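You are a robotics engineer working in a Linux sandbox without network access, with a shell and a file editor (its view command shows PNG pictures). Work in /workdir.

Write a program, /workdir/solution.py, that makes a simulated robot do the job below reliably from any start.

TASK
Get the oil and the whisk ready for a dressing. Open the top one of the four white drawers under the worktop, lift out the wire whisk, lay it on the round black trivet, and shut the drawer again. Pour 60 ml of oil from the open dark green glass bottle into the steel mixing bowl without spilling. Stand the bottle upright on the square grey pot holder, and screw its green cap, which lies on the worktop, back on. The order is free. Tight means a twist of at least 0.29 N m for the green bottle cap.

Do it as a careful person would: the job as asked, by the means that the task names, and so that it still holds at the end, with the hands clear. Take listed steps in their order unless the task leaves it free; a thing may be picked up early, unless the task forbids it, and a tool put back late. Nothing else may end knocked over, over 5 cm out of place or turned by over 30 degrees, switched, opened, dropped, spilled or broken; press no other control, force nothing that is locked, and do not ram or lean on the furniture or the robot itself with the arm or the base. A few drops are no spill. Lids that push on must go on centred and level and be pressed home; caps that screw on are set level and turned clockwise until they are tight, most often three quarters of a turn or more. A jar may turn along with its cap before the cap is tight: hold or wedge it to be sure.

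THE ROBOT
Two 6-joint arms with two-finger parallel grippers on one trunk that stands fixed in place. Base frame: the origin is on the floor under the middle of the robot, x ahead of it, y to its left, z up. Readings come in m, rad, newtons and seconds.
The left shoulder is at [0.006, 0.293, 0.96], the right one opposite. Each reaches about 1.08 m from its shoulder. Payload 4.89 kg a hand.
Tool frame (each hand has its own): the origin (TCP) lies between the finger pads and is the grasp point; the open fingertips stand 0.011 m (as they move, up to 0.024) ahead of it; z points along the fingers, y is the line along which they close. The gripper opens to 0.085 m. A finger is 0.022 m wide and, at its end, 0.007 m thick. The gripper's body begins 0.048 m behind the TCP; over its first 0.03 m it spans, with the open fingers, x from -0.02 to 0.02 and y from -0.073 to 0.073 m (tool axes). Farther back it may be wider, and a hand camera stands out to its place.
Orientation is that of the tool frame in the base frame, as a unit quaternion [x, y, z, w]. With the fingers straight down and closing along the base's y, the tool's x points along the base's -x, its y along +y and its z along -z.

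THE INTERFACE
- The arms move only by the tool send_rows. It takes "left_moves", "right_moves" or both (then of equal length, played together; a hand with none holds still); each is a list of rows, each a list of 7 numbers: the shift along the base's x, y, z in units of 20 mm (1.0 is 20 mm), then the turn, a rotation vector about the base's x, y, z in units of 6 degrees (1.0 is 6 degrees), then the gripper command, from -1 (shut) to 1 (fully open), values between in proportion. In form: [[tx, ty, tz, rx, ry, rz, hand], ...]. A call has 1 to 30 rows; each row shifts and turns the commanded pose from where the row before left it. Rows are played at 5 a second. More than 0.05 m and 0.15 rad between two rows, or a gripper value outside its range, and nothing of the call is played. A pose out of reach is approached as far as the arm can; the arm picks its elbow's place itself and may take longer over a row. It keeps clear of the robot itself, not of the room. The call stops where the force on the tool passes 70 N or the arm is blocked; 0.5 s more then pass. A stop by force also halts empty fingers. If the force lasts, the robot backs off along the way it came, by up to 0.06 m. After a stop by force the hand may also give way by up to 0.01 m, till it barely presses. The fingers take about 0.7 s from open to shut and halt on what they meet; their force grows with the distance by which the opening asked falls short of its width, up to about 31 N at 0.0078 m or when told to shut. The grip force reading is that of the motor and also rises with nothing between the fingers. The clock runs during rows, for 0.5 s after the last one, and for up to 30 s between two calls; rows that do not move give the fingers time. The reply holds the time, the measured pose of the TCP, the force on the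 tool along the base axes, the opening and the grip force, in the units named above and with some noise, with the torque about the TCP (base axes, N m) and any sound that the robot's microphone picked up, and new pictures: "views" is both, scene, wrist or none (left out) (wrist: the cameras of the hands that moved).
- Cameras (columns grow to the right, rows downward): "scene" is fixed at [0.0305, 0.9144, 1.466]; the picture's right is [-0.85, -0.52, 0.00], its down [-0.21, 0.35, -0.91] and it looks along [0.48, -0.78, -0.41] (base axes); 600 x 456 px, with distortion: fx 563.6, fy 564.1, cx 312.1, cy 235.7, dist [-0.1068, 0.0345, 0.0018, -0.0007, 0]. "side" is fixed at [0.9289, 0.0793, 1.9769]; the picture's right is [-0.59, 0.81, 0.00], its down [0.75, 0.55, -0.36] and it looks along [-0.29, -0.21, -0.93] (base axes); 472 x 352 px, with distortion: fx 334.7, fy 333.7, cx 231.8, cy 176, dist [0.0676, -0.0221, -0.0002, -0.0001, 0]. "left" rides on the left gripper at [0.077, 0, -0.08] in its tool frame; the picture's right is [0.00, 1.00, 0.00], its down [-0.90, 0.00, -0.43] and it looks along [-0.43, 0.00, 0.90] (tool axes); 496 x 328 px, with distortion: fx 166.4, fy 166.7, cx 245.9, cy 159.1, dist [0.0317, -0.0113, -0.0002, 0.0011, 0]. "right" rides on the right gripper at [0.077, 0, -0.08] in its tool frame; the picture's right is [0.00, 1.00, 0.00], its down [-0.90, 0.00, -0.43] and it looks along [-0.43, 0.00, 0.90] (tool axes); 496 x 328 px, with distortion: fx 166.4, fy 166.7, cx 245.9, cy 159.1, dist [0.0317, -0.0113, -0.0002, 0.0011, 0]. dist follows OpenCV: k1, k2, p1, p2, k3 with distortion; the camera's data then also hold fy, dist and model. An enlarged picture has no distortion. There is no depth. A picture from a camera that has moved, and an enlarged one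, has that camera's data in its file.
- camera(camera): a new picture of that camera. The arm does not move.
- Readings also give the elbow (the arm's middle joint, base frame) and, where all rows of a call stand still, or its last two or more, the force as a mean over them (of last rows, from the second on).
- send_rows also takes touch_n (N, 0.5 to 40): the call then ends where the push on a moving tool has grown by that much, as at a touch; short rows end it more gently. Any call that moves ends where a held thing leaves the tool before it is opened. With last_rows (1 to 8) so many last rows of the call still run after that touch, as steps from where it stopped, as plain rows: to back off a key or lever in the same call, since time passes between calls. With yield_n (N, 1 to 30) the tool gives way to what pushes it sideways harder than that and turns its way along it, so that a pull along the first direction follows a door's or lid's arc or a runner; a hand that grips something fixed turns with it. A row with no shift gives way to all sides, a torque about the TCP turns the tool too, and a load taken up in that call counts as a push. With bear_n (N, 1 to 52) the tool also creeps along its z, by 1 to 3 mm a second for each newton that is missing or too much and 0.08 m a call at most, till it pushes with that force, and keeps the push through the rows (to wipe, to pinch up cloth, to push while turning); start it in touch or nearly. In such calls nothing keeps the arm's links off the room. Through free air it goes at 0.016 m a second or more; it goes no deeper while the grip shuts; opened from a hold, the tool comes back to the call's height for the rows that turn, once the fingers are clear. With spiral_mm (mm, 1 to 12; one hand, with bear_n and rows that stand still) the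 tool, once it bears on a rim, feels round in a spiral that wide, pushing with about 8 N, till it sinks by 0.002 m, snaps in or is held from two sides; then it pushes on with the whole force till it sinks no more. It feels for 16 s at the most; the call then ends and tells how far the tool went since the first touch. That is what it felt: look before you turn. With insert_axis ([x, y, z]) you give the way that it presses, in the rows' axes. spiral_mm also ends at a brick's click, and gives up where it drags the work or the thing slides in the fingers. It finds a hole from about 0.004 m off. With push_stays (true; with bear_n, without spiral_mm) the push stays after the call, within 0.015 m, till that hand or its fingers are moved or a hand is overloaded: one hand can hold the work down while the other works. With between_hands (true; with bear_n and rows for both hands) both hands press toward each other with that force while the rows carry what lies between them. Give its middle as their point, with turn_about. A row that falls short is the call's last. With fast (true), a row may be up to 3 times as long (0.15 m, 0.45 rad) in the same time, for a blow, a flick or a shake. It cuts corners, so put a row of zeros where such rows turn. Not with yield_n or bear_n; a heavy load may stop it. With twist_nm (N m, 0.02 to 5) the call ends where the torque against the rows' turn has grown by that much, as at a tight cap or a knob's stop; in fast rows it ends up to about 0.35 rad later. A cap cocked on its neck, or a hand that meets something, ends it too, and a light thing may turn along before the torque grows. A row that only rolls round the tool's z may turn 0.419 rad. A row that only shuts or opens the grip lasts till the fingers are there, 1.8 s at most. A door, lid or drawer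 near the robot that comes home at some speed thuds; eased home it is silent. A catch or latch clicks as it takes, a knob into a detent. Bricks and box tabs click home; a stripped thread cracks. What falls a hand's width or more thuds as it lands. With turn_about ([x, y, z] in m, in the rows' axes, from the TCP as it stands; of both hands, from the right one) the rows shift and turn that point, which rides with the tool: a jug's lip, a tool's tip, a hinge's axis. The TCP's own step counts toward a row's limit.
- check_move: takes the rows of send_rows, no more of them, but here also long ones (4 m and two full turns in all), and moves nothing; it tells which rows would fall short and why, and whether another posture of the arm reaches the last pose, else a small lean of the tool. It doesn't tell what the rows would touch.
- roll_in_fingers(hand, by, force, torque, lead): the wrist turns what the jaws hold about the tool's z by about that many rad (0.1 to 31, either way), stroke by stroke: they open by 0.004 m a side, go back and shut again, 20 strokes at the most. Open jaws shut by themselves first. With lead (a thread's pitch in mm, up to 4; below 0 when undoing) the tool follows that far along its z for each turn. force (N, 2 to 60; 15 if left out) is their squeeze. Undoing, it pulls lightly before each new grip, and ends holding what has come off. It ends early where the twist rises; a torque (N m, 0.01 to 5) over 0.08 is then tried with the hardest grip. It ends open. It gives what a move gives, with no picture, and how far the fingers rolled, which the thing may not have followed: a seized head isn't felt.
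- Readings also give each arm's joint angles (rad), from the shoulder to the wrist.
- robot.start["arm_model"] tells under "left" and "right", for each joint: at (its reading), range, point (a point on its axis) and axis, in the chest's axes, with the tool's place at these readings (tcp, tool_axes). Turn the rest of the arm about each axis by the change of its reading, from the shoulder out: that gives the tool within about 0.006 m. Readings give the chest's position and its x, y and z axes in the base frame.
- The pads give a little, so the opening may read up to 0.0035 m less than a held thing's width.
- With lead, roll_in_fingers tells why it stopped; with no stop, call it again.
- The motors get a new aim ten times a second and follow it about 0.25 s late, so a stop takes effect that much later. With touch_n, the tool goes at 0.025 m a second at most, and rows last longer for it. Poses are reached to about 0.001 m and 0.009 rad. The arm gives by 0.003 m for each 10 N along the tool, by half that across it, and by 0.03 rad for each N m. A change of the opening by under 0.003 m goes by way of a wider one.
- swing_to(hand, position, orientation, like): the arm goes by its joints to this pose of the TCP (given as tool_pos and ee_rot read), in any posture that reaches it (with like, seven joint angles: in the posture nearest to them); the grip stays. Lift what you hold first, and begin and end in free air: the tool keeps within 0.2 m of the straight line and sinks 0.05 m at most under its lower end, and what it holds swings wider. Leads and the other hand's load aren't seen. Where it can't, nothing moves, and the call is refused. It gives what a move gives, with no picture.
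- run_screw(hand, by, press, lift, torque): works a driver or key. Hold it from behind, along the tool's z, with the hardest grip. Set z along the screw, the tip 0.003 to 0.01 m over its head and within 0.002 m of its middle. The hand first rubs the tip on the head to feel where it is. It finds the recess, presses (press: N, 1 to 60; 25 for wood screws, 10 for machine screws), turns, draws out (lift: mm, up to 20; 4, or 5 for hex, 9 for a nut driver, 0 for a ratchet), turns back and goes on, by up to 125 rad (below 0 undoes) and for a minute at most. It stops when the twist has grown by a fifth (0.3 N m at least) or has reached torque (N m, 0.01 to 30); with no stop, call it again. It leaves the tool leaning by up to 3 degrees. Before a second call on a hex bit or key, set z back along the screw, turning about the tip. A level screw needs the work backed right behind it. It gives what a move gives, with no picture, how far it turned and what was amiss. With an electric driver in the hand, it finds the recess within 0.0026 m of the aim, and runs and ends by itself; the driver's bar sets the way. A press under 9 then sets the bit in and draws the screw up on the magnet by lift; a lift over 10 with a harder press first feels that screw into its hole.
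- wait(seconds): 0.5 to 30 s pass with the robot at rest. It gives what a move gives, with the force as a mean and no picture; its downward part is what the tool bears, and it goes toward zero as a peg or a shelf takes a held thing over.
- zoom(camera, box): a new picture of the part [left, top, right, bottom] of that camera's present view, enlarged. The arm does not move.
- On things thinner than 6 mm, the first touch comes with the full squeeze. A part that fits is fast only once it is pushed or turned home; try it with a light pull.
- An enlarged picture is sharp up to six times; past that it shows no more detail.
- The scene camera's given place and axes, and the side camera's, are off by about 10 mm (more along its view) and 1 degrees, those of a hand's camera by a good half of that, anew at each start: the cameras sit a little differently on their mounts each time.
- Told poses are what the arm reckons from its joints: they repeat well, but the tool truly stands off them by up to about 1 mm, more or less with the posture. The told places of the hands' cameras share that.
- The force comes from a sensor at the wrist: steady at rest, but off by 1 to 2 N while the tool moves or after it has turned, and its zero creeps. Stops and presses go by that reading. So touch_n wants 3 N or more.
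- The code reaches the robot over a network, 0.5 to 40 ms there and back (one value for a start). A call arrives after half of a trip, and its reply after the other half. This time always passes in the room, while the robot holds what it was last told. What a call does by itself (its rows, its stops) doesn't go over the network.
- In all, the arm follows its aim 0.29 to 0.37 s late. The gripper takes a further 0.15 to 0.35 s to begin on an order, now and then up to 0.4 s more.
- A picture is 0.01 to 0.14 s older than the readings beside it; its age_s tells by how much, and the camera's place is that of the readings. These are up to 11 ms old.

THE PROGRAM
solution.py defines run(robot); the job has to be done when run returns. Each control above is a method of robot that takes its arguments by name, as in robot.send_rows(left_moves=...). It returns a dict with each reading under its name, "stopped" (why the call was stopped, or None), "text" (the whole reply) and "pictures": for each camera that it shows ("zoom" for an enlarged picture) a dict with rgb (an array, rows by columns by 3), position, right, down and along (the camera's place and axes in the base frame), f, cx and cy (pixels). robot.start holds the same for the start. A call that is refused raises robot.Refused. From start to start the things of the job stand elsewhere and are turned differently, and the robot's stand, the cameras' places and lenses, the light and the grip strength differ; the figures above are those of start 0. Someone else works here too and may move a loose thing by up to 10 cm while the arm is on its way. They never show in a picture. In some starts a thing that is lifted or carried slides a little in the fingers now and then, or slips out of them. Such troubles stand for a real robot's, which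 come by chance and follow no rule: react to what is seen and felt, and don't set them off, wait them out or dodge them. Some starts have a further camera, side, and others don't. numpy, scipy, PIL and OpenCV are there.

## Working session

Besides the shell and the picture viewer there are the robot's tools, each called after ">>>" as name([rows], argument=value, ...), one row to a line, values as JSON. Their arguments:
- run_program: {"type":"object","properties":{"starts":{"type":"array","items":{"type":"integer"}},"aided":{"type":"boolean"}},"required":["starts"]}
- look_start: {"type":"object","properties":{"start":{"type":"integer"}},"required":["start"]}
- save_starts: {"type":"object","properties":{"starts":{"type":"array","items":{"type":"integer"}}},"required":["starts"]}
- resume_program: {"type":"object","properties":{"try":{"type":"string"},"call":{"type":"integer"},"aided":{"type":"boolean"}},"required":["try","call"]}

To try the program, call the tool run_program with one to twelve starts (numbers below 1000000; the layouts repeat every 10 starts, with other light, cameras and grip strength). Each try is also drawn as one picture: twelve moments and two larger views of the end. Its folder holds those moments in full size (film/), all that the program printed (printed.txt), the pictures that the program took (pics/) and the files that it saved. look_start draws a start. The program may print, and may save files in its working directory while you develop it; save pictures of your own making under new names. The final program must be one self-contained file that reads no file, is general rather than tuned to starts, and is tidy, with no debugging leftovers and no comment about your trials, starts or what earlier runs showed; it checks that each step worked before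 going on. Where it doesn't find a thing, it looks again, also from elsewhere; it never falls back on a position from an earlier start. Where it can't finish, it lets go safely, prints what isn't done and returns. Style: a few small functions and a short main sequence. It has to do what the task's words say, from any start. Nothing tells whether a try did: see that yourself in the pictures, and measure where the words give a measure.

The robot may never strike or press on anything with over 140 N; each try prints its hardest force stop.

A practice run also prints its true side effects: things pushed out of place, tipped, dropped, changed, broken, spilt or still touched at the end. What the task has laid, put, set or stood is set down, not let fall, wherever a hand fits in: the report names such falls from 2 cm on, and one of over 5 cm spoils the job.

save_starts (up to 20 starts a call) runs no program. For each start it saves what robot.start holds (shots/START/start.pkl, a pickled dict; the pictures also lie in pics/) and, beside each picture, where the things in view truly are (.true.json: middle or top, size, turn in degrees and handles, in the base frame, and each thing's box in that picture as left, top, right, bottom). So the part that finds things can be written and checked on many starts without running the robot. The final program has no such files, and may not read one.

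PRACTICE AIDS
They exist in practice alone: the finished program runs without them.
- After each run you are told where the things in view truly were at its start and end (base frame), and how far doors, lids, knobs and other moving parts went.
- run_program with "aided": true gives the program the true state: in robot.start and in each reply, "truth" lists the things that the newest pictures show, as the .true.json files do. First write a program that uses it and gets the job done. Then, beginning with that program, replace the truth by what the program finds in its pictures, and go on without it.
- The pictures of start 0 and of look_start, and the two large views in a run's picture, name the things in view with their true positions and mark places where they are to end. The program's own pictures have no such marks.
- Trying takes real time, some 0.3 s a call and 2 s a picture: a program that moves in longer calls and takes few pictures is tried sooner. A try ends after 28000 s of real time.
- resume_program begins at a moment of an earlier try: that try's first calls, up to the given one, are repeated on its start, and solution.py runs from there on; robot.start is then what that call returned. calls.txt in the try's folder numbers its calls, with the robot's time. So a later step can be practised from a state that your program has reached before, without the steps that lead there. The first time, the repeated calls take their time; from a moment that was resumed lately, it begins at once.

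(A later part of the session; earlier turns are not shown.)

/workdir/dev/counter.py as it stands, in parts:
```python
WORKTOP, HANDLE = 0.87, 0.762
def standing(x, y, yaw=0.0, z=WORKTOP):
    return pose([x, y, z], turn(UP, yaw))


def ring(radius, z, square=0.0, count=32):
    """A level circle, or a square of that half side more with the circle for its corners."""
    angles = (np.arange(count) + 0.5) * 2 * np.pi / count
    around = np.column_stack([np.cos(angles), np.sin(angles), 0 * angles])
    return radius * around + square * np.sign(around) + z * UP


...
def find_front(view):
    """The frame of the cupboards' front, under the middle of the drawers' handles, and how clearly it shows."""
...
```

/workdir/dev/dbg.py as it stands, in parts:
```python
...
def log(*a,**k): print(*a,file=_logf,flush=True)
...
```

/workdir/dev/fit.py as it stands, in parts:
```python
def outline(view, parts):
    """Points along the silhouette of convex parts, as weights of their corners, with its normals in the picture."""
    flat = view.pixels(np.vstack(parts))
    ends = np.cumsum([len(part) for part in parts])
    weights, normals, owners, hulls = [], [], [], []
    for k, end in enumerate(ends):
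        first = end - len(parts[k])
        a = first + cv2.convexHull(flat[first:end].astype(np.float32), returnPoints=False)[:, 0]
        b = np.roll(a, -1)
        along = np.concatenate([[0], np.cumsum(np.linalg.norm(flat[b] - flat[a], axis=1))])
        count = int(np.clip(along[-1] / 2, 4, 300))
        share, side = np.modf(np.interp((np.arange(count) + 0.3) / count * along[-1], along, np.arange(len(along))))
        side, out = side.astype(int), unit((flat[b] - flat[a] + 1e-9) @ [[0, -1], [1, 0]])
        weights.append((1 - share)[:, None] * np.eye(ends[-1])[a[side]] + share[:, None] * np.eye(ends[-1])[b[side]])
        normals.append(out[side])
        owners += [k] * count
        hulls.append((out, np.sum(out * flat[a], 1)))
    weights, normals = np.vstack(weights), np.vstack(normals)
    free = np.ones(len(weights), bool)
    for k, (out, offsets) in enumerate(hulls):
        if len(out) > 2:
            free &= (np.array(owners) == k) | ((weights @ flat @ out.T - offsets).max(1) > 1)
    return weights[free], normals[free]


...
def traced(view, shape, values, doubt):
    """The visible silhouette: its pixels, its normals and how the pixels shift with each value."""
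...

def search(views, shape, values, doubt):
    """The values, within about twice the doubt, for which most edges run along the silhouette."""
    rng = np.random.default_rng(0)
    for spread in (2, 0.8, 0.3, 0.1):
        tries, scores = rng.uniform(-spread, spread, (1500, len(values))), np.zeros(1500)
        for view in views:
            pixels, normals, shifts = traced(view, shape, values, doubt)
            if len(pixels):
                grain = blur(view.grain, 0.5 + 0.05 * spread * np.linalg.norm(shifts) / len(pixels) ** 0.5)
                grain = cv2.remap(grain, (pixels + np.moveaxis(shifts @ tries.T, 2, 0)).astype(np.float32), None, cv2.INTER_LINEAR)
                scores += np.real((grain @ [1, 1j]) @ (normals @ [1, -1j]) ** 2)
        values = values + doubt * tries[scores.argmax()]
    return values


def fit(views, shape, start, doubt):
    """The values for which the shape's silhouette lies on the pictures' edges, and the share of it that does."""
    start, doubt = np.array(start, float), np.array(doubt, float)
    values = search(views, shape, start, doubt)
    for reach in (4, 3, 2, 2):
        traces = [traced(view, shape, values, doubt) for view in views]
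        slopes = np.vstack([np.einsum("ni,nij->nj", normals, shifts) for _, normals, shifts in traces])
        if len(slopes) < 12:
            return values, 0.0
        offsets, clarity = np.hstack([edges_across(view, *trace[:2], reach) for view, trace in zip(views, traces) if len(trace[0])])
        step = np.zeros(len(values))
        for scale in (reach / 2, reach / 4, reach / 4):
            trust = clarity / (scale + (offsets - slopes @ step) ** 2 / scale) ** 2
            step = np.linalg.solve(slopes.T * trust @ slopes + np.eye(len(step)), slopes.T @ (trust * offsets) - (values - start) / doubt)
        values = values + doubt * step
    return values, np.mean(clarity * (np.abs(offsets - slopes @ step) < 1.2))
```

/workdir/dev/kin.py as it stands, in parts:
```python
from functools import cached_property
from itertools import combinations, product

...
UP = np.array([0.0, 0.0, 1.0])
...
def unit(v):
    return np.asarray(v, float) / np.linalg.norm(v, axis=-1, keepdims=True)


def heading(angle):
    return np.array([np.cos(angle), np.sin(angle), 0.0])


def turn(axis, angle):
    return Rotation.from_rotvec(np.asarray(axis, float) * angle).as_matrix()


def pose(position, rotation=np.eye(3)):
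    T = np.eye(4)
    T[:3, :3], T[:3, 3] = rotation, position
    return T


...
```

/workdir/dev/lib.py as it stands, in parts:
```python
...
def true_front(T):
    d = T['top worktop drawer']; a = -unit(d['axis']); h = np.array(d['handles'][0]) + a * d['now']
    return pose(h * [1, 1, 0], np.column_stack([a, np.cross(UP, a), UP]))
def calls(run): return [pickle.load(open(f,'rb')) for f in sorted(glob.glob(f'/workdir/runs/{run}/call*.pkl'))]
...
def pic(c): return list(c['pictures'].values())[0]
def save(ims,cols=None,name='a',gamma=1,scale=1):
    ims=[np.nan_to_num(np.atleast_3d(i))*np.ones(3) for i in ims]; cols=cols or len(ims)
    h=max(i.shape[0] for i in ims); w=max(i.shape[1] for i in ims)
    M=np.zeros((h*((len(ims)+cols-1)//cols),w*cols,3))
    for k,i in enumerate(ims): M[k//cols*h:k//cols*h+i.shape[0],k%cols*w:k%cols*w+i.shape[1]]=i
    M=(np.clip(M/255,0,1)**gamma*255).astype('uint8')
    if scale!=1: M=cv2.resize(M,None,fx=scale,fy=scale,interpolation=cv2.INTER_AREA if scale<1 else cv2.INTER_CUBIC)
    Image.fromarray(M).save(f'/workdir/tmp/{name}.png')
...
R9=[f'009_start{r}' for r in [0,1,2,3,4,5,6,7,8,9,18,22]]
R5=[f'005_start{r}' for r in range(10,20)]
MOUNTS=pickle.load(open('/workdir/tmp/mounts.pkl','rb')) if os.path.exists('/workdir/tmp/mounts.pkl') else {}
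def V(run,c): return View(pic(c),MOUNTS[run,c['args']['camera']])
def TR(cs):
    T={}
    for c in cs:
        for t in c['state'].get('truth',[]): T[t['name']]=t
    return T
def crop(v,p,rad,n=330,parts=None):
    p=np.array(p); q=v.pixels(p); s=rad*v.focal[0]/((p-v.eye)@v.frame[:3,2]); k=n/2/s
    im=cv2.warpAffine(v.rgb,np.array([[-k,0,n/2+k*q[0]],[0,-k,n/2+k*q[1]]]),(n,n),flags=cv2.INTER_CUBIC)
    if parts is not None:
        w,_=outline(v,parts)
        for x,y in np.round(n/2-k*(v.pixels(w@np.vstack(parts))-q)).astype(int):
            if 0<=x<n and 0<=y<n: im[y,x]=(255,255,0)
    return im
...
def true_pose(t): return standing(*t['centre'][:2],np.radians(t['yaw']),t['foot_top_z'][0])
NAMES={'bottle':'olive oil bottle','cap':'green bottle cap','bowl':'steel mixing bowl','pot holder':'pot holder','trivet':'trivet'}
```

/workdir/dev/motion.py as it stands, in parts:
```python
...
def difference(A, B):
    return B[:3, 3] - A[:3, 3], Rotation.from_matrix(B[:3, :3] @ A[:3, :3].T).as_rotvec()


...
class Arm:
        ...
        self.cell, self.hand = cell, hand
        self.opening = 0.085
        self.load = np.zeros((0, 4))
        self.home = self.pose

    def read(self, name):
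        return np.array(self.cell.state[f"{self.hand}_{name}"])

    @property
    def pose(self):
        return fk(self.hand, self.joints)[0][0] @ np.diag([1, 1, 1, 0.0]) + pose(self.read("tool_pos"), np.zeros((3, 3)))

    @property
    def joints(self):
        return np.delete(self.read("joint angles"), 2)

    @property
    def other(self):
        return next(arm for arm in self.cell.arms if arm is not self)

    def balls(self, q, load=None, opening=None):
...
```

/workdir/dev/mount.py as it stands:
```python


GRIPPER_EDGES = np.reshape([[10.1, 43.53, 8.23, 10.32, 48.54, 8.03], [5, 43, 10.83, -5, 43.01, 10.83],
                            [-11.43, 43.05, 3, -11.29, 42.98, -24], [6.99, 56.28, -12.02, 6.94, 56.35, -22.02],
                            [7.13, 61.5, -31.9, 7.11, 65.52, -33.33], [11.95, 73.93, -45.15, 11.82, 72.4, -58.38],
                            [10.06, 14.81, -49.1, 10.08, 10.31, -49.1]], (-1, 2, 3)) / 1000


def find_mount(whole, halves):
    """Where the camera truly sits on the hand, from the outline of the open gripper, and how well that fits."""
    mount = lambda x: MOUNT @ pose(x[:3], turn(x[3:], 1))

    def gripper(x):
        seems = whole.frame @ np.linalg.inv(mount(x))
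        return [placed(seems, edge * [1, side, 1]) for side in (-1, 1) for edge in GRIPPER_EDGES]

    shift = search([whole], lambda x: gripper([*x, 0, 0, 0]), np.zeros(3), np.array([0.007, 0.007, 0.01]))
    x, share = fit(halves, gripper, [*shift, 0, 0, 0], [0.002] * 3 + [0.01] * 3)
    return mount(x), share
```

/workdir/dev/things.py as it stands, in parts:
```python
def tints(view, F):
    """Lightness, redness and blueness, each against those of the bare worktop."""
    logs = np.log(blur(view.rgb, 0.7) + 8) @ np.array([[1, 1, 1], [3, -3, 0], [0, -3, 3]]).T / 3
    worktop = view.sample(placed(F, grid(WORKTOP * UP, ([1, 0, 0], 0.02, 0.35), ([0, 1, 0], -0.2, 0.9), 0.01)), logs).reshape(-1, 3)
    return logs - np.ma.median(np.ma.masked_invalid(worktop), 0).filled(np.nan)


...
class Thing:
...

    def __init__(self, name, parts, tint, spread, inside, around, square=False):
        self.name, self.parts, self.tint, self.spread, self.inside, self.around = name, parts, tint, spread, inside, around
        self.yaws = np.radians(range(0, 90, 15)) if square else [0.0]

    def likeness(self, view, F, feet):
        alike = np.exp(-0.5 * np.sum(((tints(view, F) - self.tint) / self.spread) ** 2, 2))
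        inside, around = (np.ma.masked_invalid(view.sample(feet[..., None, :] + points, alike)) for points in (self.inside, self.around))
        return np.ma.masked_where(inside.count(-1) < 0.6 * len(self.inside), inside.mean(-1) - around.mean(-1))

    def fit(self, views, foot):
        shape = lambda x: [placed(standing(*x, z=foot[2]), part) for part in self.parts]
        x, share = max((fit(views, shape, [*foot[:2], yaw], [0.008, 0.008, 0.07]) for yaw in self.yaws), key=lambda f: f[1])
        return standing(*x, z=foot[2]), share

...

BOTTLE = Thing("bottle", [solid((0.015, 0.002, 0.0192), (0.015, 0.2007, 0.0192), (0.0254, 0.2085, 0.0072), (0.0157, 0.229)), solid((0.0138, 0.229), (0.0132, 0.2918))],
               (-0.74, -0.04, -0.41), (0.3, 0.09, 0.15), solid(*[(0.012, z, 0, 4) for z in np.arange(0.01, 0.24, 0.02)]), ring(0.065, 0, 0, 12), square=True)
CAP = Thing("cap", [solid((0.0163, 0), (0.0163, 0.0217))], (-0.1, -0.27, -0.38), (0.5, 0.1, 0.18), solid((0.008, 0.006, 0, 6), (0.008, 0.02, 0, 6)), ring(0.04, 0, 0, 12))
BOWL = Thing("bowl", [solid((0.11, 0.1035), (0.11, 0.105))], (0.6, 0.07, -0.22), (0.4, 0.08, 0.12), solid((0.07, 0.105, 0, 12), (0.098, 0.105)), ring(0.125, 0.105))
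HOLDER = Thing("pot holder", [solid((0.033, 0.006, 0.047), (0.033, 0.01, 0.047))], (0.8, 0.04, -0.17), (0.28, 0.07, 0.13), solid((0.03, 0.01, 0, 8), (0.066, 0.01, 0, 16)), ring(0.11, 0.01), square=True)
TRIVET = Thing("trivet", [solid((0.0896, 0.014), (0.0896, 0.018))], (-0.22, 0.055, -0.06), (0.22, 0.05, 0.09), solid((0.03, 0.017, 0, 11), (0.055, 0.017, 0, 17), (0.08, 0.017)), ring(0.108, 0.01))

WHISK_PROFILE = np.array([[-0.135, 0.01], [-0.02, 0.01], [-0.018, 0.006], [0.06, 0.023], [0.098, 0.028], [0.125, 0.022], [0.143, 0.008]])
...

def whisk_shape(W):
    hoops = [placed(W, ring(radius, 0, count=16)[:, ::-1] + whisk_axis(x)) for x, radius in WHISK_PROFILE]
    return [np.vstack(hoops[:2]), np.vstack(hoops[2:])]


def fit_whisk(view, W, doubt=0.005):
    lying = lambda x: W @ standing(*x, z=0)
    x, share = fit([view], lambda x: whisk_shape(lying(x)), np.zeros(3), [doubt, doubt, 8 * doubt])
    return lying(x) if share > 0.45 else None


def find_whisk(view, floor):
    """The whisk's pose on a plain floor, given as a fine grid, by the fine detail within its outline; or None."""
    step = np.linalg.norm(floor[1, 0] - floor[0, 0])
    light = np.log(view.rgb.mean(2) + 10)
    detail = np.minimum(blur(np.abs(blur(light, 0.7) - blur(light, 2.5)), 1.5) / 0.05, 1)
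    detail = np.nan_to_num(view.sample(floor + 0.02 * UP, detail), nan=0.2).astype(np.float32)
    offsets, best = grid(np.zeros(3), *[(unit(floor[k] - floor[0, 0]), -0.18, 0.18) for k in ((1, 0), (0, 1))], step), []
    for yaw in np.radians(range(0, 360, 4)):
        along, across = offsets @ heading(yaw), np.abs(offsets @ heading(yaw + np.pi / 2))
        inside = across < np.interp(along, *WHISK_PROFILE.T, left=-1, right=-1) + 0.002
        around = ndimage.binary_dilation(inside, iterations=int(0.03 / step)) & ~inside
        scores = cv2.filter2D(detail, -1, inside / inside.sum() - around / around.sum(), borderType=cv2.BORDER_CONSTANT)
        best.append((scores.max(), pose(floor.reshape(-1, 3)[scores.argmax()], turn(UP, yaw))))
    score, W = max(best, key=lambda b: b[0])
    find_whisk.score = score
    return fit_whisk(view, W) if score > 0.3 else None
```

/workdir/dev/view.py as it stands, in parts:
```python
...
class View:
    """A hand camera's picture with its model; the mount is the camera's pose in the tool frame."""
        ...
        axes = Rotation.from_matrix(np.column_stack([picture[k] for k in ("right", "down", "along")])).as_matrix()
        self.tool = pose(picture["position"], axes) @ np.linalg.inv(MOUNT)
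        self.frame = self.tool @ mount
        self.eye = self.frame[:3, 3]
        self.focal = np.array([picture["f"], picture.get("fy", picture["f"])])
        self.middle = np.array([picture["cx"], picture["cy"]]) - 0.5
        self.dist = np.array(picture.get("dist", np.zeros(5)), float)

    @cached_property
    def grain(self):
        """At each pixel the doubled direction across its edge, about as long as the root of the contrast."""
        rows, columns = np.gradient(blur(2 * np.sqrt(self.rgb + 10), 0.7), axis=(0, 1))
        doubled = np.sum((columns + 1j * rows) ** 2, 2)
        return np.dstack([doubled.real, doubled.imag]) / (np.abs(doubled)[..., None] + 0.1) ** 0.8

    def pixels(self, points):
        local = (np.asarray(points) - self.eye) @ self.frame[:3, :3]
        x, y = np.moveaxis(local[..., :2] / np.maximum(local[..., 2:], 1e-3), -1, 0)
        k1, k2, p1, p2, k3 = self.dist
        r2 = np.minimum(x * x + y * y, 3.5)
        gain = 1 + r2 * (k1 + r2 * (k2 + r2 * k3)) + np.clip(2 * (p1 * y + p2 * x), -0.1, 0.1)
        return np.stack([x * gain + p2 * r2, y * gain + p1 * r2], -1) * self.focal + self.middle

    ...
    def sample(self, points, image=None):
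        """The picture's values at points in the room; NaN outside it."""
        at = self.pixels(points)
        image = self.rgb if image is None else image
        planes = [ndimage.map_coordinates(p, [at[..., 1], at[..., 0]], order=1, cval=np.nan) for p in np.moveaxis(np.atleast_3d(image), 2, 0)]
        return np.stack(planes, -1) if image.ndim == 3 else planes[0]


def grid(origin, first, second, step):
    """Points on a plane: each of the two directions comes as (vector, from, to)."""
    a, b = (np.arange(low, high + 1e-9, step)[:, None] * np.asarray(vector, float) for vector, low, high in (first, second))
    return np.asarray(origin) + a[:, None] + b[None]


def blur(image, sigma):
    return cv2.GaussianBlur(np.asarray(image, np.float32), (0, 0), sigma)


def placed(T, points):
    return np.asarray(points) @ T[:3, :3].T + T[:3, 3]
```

View /workdir/tmp/a.png

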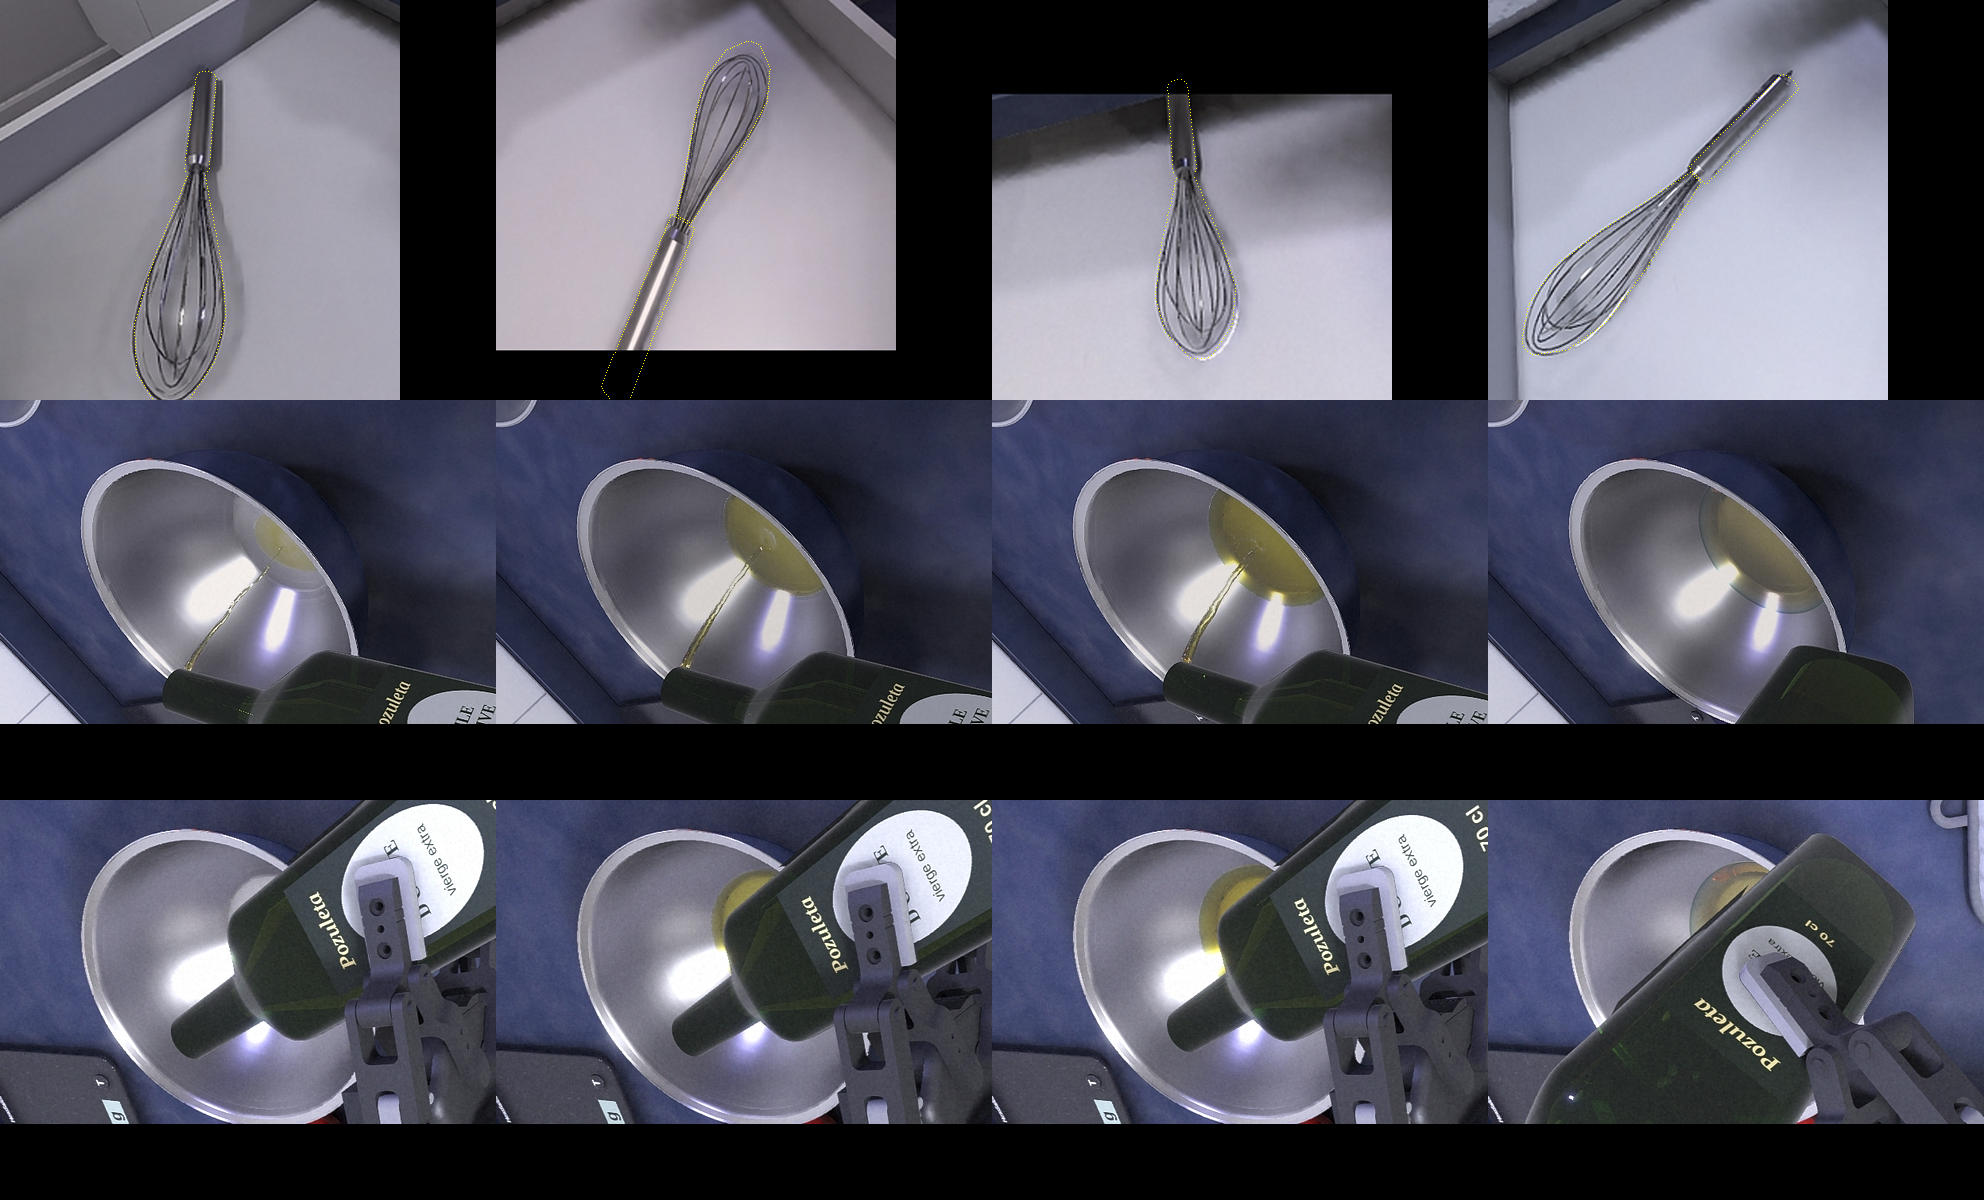

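```bash
cd /workdir/dev && python3 - <<'E'
s=open('view.py').read()
a=s.index("    @cached_property");b=s.index("    def pixels(")
open('view.py','w').write(s[:a]+s[b:].replace('''    def pixels(''','''    @property
    def light(self):
        return np.log(self.rgb.mean(2) + 10)

    def pixels(''',1))
s=open('kin.py').read(); open('kin.py','w').write(s.replace("from functools import cached_property\n",""))
s=open('fit.py').read()
a=s.index("def search(");b=s.index("def fit(")
s=s[:a]+'''def search(views, marks, shape, values, doubt):
    """The values, within about twice the doubt, for which the marks fall off most across the silhouette, and by how much."""
    rng = np.random.default_rng(0)
    for spread in (2, 0.7, 0.2):
        tries, falls = rng.uniform(-spread, spread, (1200, len(values))), [np.zeros((1200, 1))]
        for view, mark in zip(views, marks):
            pixels, normals, shifts = traced(view, shape, np.array(values), doubt)
            if len(pixels):
                width = 1 + 0.05 * spread * np.linalg.norm(shifts) / len(pixels) ** 0.5
                slopes = np.dstack(np.gradient(blur(np.nan_to_num(mark), width))[::-1])
                slopes = cv2.remap(slopes, (pixels + np.moveaxis(shifts @ tries.T, 2, 0)).astype(np.float32), None, cv2.INTER_LINEAR)
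                falls.append(np.tanh(-5 * width * np.einsum("tni,ni->tn", slopes, normals)))
        scores = np.hstack(falls).mean(1)
        values = values + doubt * tries[scores.argmax()]
    return values, scores.max()


'''+s[b:].replace("    values = search(views, shape, start, doubt)\n    for reach in (4, 3, 2, 2):","    values = start\n    for reach in (3, 3, 2, 2):")
open('fit.py','w').write(s)
s=open('mount.py').read()
a=s.index("    shift = search");b=s.index("    return mount(x)")
s=s[:a]+'''    shift, _ = search([whole], [-whole.light], lambda x: gripper([*x, 0, 0, 0]), np.zeros(3), [0.007, 0.007, 0.01])
    x, _ = search(halves, [-half.light for half in halves], gripper, [*shift, 0, 0, 0], [0.0004] * 3 + [0.005] * 3)
    x, share = fit(halves, gripper, x, [0.004] * 3 + [0.02] * 3)
'''+s[b:]
open('mount.py','w').write(s)
s=open('counter.py').read().replace("np.log(view.rgb.mean(2) + 10)","view.light"); open('counter.py','w').write(s)
s=open('things.py').read()
a=s.index("    def likeness");b=s.index("BOTTLE = ")
s=s[:a]+'''    def marks(self, view, F):
        return np.exp(-0.5 * np.sum(((tints(view, F) - self.tint) / self.spread) ** 2, 2))

    def likeness(self, view, marks, feet):
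        inside, around = (np.ma.masked_invalid(view.sample(feet[..., None, :] + points, marks)) for points in (self.inside, self.around))
        return np.ma.masked_where(inside.count(-1) < 0.6 * len(self.inside), inside.mean(-1) - around.mean(-1))

    def find(self, views, F, feet):
        """Its pose, if it stands near one of a grid of places, or None."""
        marks = [self.marks(view, F) for view in views]
        scores = np.ma.array([self.likeness(*seen, feet) for seen in zip(views, marks)]).mean(0).filled(0)
        x, y, z = feet.reshape(-1, 3)[scores.argmax()]
        shape = lambda values: [placed(standing(*values, z=z), part) for part in self.parts]
        starts = [search(views, marks, shape, [x, y, yaw], [0.006, 0.006, 0.07]) for yaw in self.yaws]
        values, share = fit(views, shape, max(starts, key=lambda start: start[1])[0], [0.004, 0.004, 0.1])
        self.debug = scores.max(), share
        return standing(*values, z=z) if scores.max() > 0.25 and share > 0.4 else None


'''+s[b:]
a=s.index("def whisk_shape");b=s.index("def find_whisk")
s=s[:a]+s[b:].replace("fit_whisk(view, W) if","W if").replace("    light = np.log(view.rgb.mean(2) + 10)\n","").replace("blur(light","blur(view.light")
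open('things.py','w').write(s)
E
cat > t.py <<'E'
from lib import *
import time
for r in R9:
    c=calls(r); T={**TR(c),**TR(c[:4])}; F=true_front(TR(c)); s=r[-7:]
    for h,k in (('left',0),('right',5)):
        vs=[View(pic(q)) for q in c[k:k+3]]
        M,sh=find_mount(vs[0],vs[1:]); s+=' %.2f %.2f'%(sh,np.degrees(np.linalg.norm(difference(M,MOUNTS[r,h])[1])))
    vs=[V(r,c[k]) for k in (0,5)];res=[find_front(v) for v in vs]; k=int(res[1][1]>res[0][1]); zs=[V(r,c[5*k+j]) for j in (3,4)]
    x,sh=fit(zs,front_shape,search(zs,[-z.light for z in zs],front_shape,res[k][0],[.01,.012,.03])[0],[.01,.01,.03]); s+=' %4.1f %4.1f'%tuple((x[:2]-F[:2,3])@F[:2,:2]*1000)
    feet=placed(F,grid(WORKTOP*UP,([1,0,0],.03,.7),([0,1,0],-.24,1.1),.01)); t=time.time()
    for th in (BOTTLE,CAP,BOWL,HOLDER,TRIVET):
        f=th.find(vs,F,feet); tt=T.get(NAMES[th.name])
        s+=' | ---' if f is None else ' | %4.1f %3.0f'%(1000*np.linalg.norm(f[:2,3]-tt['centre'][:2]),(np.degrees(np.arctan2(f[1,0],f[0,0]))-tt['yaw']+45)%90-45 if len(th.yaws)>1 else 0)
    print(s,'%.1f'%(time.time()-t))
ims=[]
for r in R5:
    c=calls(r); T=TR(c); F=true_front(T); out=T['top worktop drawer']['now']; w=true_pose(T['whisk'])
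    for k in (-2,-1):
        v=V(r,c[k]);t=time.time(); W=find_whisk(v,placed(F,grid([-out,0,.729],([1,0,0],.05,min(.52,out+.08)),([0,1,0],-.21,.21),.002)))
        d=difference(np.eye(4),np.linalg.inv(w)@W) if W is not None else np.zeros((2,3))
        print(r,'%.2f'%find_whisk.score,(d[0][:2]*1000).round(1),np.degrees(d[1][2]).round(1),'%.1f'%(time.time()-t),end=' ')
    print()
E
python3 t.py
```

```text
_start0 0.14 1.20 0.16 1.33  1.0  0.7 |  2.2   6 |  3.1   0 |  3.9   0 |  5.3   0 |  8.5   0 1.0
_start1 0.17 1.31 0.42 0.59 -1.6  3.7 |  3.2   5 |  2.7   0 |  4.0   0 |  6.1  -0 | 13.5   0 1.0
_start2 0.15 0.67 0.10 0.86 -0.9 -3.2 |  2.3   3 |  0.4   0 |  0.9   0 |  4.5  -0 |  9.7   0 1.0
_start3 0.23 0.69 0.21 1.69  1.2  0.2 |  0.6  12 |  0.4   0 |  2.3   0 | 18.9  -0 | 11.1   0 1.0
_start4 0.25 0.98 0.24 1.36 -3.2  2.2 | --- |  2.1   0 |  2.3   0 | 18.9  -0 | 11.5   0 1.0
_start5 0.29 1.11 0.27 2.62 -3.6  3.0 |  3.1  -4 |  2.8   0 |  0.6   0 | 18.5   0 | 15.8   0 1.2
_start6 0.27 0.37 0.21 1.35  1.2 -0.3 | --- |  1.3   0 |  3.0   0 | 19.3  -1 |  5.9   0 1.1
_start7 0.26 2.39 0.15 1.58 -1.2  0.3 |  0.2  -2 |  0.5   0 |  2.4   0 |  6.1   0 | 10.4   0 1.1
_start8 0.24 1.49 0.22 1.55  0.5  2.9 |  2.1  -3 |  0.2   0 |  2.8   0 |  6.5   1 | 10.8   0 1.1
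_start9 0.31 0.97 0.29 0.38 -0.1 -1.0 | --- |  2.2   0 |  1.5   0 |  4.1  -0 |  6.9   0 0.8
start18 0.15 1.31 0.22 2.99  2.6  1.2 |  1.6  -7 |  2.7   0 |  3.9   0 |  6.2   0 |  8.3   0 0.9
start22 0.22 1.59 0.26 2.42  0.2 -3.5 |  2.2   3 |  1.4   0 |  1.6   0 |  4.0  -0 |  8.7   0 0.8
005_start10 0.64 [-147.2  199.4] -135.0 0.3 005_start10 0.60 [1.  1.9] -3.0 0.3 
005_start11 0.62 [4.8 1. ] -0.0 0.3 005_start11 0.73 [ 3.6 -0.6] -0.0 0.3 
005_start12 0.66 [  50.6 -211.9] 178.0 0.3 005_start12 0.61 [-1.9  2.1] -2.0 0.3 
005_start13 0.64 [ -42.9 -180.1] -21.0 0.3 005_start13 0.68 [-7.8 -2.4] -1.0 0.3 
005_start14 0.61 [-12.   -2.1] 3.0 0.3 005_start14 0.67 [ 6.4 -1.9] -1.0 0.3 
005_start15 0.58 [64.9 38.1] -28.0 0.3 005_start15 0.63 [-2.5 -2.9] 4.0 0.3 
005_start16 0.62 [-288.3   43.1] -102.0 0.3 005_start16 0.53 [-82.3   1.7] 2.0 0.3 
005_start17 0.68 [-7.9  2.5] 4.0 0.3 005_start17 0.68 [-7.9  2.5] 4.0 0.3 
005_start18 0.67 [-213.5  162.5] 92.0 0.3 005_start18 0.57 [-213.5  162.5] 96.0 0.3 
005_start19 0.68 [-5.8 -1.4] -0.0 0.3 005_start19 0.79 [-2.  -2.8] -0.0 0.3 
```

```bash
cd /workdir/dev && cat > t2.py <<'E'
from lib import *
ims=[]
for r in ('009_start3','009_start5'):
    c=calls(r); T={**TR(c),**TR(c[:4])}; F=true_front(TR(c)); vs=[V(r,c[k]) for k in (0,5)]
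    feet=placed(F,grid(WORKTOP*UP,([1,0,0],.03,.7),([0,1,0],-.24,1.1),.01))
    for th in (HOLDER,TRIVET):
        f=th.find(vs,F,feet); print(T[NAMES[th.name]],f[:3,3])
        for v in vs:
            ims.append(crop(v,f[:3,3],.14,300,[placed(f,p) for p in th.parts]))
        rgb=v.rgb; v.rgb=np.dstack([th.marks(v,F)*255]*3).astype('float32'); ims.append(crop(v,f[:3,3],.14,300,[placed(true_pose(T[NAMES[th.name]]),p) for p in th.parts])); v.rgb=rgb
save(ims,6)
E
python3 t2.py
```

```text
{'name': 'pot holder', 'centre': [0.734, 0.12, 0.876], 'size': [0.162, 0.171, 0.012], 'yaw': 45.0, 'tilt': 0, 'foot_top_z': [0.87, 0.882]} [0.748  0.1073 0.87  ]
{'name': 'trivet', 'centre': [0.927, -0.042, 0.879], 'size': [0.18, 0.18, 0.018], 'yaw': 50.0, 'tilt': 0, 'foot_top_z': [0.87, 0.888]} [ 0.9168 -0.0465  0.87  ]
{'name': 'pot holder', 'centre': [0.741, 0.129, 0.876], 'size': [0.162, 0.171, 0.012], 'yaw': 159.0, 'tilt': 0, 'foot_top_z': [0.87, 0.882]} [0.7498 0.1453 0.87  ]
{'name': 'trivet', 'centre': [0.928, -0.02, 0.879], 'size': [0.18, 0.18, 0.018], 'yaw': -50.0, 'tilt': 0, 'foot_top_z': [0.87, 0.888]} [ 0.9146 -0.0116  0.87  ]
```

View /workdir/tmp/a.png

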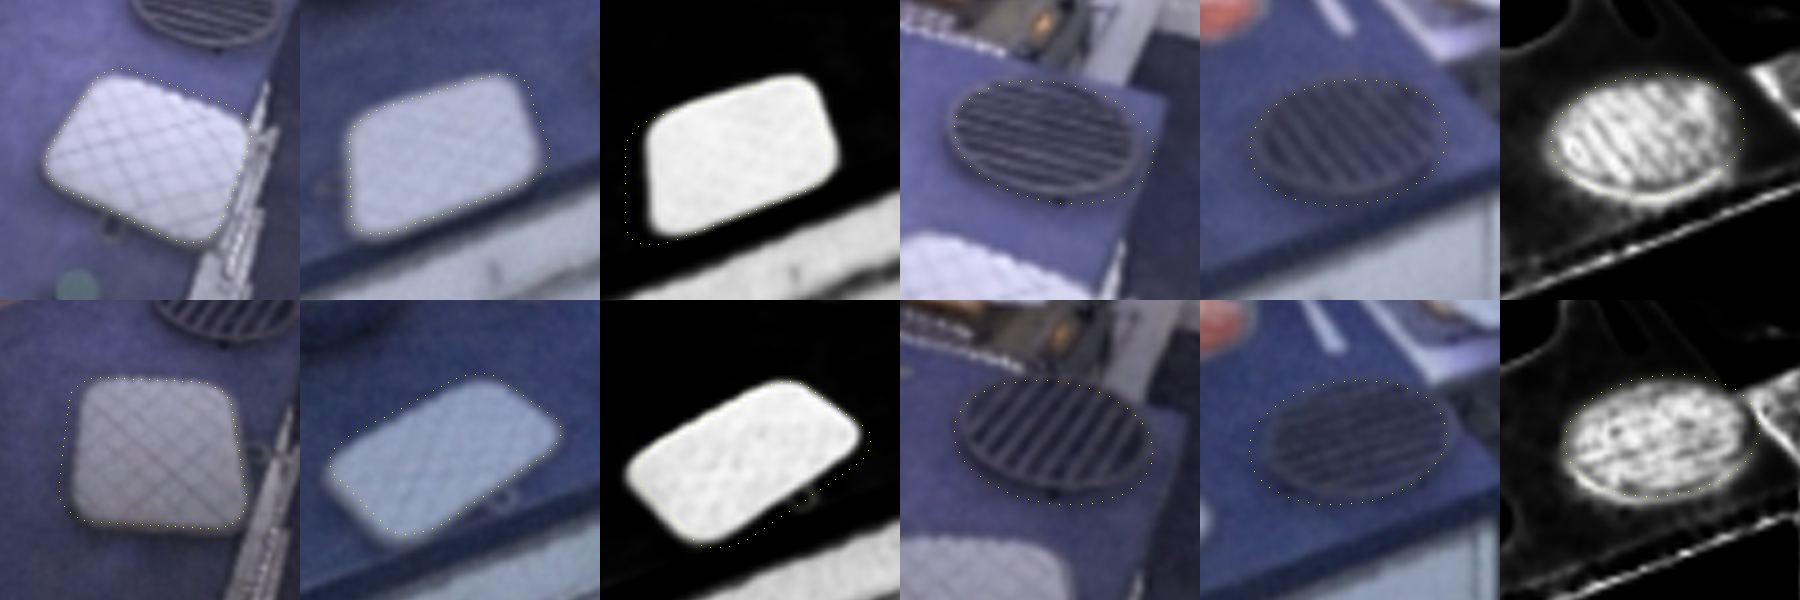

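```bash
cd /workdir/dev && python3 - <<'E'
s=open('fit.py').read()
s=s.replace('''        a = first + cv2.convexHull(flat[first:end].astype(np.float32), returnPoints=False)[:, 0]
        b = np.roll(a, -1)
''','''        hull = first + cv2.convexHull(flat[first:end].astype(np.float32), returnPoints=False)[:, 0]
        a, b = (hull, np.roll(hull, -1)) if end - first > 2 else np.array([[first], [first + 1]])
''').replace('''with its normals in the picture."""''','''with its normals in the picture.

    A part of two corners is a single edge, with the outside on its left.
    """''')
open('fit.py','w').write(s)
s=open('mount.py').read()
s=s.replace("edge * [1, side, 1]","edge[::side] * [1, side, 1]").replace("[5, 43, 10.83, -5, 43.01, 10.83]","[-5, 43, 10.83, 5, 43, 10.83]").replace("[-11.43, 43.05, 3, -11.29, 42.98, -24]","[-11.29, 42.98, -24, -11.43, 43.05, 3]").replace("[10.06, 14.81, -49.1, 10.08, 10.31, -49.1]","[10.08, 10.31, -49.1, 10.06, 14.81, -49.1]")
open('mount.py','w').write(s)
s=open('things.py').read()
s=s.replace("0.033, 0.006, 0.047), (0.033, 0.01, 0.047","0.026, 0.006, 0.051), (0.026, 0.01, 0.051")
s=s.replace("placed(standing(*values, z=z), part)","placed(standing(*values[:3], z=z), values[3] * part)").replace("[x, y, yaw], [0.006, 0.006, 0.07]","[x, y, yaw, 1], [0.006, 0.006, 0.07, self.vague]").replace("[1])[0], [0.004, 0.004, 0.1])","[1])[0], [0.004, 0.004, 0.1, self.vague])").replace("standing(*values, z=z) if","standing(*values[:3], z=z) if").replace("square=False):","square=False, vague=1e-4):").replace("        self.yaws = np.radians(range(0, 90, 15)) if square else [0.0]","        self.yaws, self.vague = np.radians(range(0, 90, 15)) if square else [0.0], vague")
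s=s.replace("ring(0.108, 0.01))","ring(0.108, 0.01), vague=0.04)").replace("ring(0.11, 0.01), square=True)","ring(0.11, 0.01), square=True, vague=0.02)")
s=s[:s.index("def find_whisk")]+'''def find_whisk(view, floor):
    """The whisk's pose on a floor, given as a fine grid, by the detail within its outline and none beside it; or None."""
    step = np.linalg.norm(floor[1, 0] - floor[0, 0])
    detail = np.sqrt(np.minimum(blur(np.abs(blur(view.light, 0.7) - blur(view.light, 2.5)), 1.2) / 0.15, 1))
    low, high = (np.nan_to_num(view.sample(floor + z * UP, detail), nan=0.3) for z in (0.015, 0.025))
    offsets, best = grid(np.zeros(3), *[(unit(floor[k] - floor[0, 0]), -0.18, 0.18) for k in ((1, 0), (0, 1))], step), []
    mean = lambda image, mask: cv2.filter2D(image - 0.3, -1, mask / mask.sum(), borderType=cv2.BORDER_CONSTANT)
    for yaw in np.radians(range(0, 360, 3)):
        along, across = offsets @ heading(yaw), offsets @ heading(yaw + np.pi / 2)
        inside = np.abs(across) < np.interp(along, *WHISK_PROFILE.T, left=-1, right=-1) + 0.003
        around = (ndimage.distance_transform_edt(~inside) < 0.018 / step) & ~inside
        parts = [mean(image, inside & part) - mean(image, around & part)
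                 for image, part in ((low, along < 0), (high, (along > 0) & (across > 0)), (high, (along > 0) & (across < 0)))]
        scores = (np.min(parts, 0) + np.mean(parts, 0)) / 2
        best.append((scores.max(), pose(floor.reshape(-1, 3)[scores.argmax()], turn(UP, yaw))))
    score, W = max(best, key=lambda b: b[0])
    find_whisk.score = score, max(s for s, V in best if V[:3, 0] @ W[:3, 0] < 0.8)
    return W if score > 0.15 else None
'''
open('things.py','w').write(s)
E
sed -i "s/'%.2f'%find_whisk/'%.2f %.2f'%find_whisk/" t.py; python3 t.py
```

```text
_start0 1.00 0.01 1.00 0.01  1.0  0.7 |  2.3   6 |  3.0   0 |  3.8   0 |  9.3  -0 |  3.9   0 1.0
_start1 1.00 0.01 1.00 0.01 -1.6  3.7 |  3.2   5 |  2.7   0 |  4.1   0 | 13.1   0 |  6.2   0 1.1
_start2 1.00 0.00 1.00 0.03 -0.9 -3.2 |  2.3   3 |  0.4   0 |  0.8   0 |  6.0  -0 |  4.4   0 1.0
_start3 1.00 0.03 1.00 0.01  1.2  0.2 |  0.6  12 |  0.4   0 |  2.3   0 | 13.4   0 | 12.6   0 1.0
_start4 1.00 0.02 1.00 0.02 -3.2  2.2 | --- |  2.1   0 |  2.3   0 | 13.7   0 |  4.9   0 0.9
_start5 1.00 0.01 1.00 0.01 -3.6  3.0 |  3.1  -4 |  2.8   0 |  0.5   0 | 12.2  -0 |  5.0   0 0.9
_start6 1.00 0.01 1.00 0.00  1.2 -0.3 | --- |  1.3   0 |  3.0   0 | 15.0  -1 |  2.4   0 0.9
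_start7 1.00 0.01 1.00 0.01 -1.2  0.3 |  0.7   4 |  0.5   0 |  2.4   0 | 12.0   0 |  4.3   0 1.0
_start8 1.00 0.01 1.00 0.01  0.5  2.9 |  2.1  -3 |  0.2   0 |  2.8   0 | 12.6   1 |  8.6   0 1.0
_start9 0.99 0.01 0.72 0.98 -0.1 -1.0 | --- |  2.2   0 |  1.5   0 |  9.9   1 |  3.6   0 0.9
start18 0.70 1.44 1.00 0.01  2.6  1.2 |  1.6  -7 |  2.7   0 |  3.9   0 | 10.2   0 |  5.4   0 0.9
start22 1.00 0.00 1.00 0.01  0.2 -3.5 |  2.2   2 |  1.4   0 |  1.6   0 |  7.3  -0 |  3.6   0 0.9
005_start10 0.32 0.32 [-151.9   28.3] 129.0 2.5 005_start10 0.44 0.36 [2.5 3.3] -3.0 2.5 
005_start11 0.38 0.27 [-2.  -1.4] 2.0 2.5 005_start11 0.47 0.26 [9.2 0.2] -1.0 2.5 
005_start12 0.30 0.28 [  48.7 -209.8] 175.0 2.4 005_start12 0.34 0.28 [ 4.  -0.1] -2.0 2.5 
005_start13 0.34 0.29 [-10.   -7.9] 2.0 2.6 005_start13 0.49 0.36 [ 3.4 -6.9] 2.0 2.5 
005_start14 0.29 0.25 [-57.1  -2.7] 3.0 2.5 005_start14 0.36 0.25 [ 2.5 -1.1] -0.0 2.5 
005_start15 0.33 0.27 [-9.1  2.1] -167.0 2.5 005_start15 0.41 0.36 [-0.7 -3.7] 1.0 2.4 
005_start16 0.27 0.26 [-287.8   45. ] -100.0 2.4 005_start16 0.33 0.28 [-61.5   3. ] 2.0 2.5 
005_start17 0.36 0.30 [-26.8   4. ] 4.0 2.4 005_start17 0.39 0.29 [-16.    3.8] 4.0 2.4 
005_start18 0.27 0.24 [-215.5  162.4] 92.0 2.3 005_start18 0.25 0.23 [-34.9   3.5] 5.0 2.3 
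005_start19 0.44 0.31 [-3.9 -2.1] -0.0 2.4 005_start19 0.55 0.34 [-2.  -2.8] -0.0 2.3 
```

```bash
cd /workdir/dev && cat > t2.py <<'E'
from lib import *
ims=[[],[],[],[]]
disc=lambda r:cv2.getStructuringElement(cv2.MORPH_ELLIPSE,(2*r+1,2*r+1))
for r in R5[:9]:
    c=calls(r); T=TR(c); F=true_front(T); out=T['top worktop drawer']['now']
    for j,k in enumerate((-2,-1)):
        v=V(r,c[k]); fl=placed(F,grid([-out,0,.749],([-1,0,0],-min(.52,out+.08),-.05),([0,-1,0],-.21,.21),.002))
        L=v.sample(fl,blur(v.light,.6)); ok=np.isfinite(L); L=L[tuple(ndimage.distance_transform_edt(~ok,return_distances=False,return_indices=True))]
        bh=cv2.morphologyEx(L,cv2.MORPH_BLACKHAT,disc(8))
        m=cv2.morphologyEx(cv2.morphologyEx(bh,cv2.MORPH_CLOSE,disc(3)),cv2.MORPH_OPEN,disc(3))
        ims[2*j].append(bh*600); ims[2*j+1].append(np.clip(m/.15-.3,0,1)*255)
save(sum(ims,[]),9)
E
python3 t2.py
```

```text
(no output)
```

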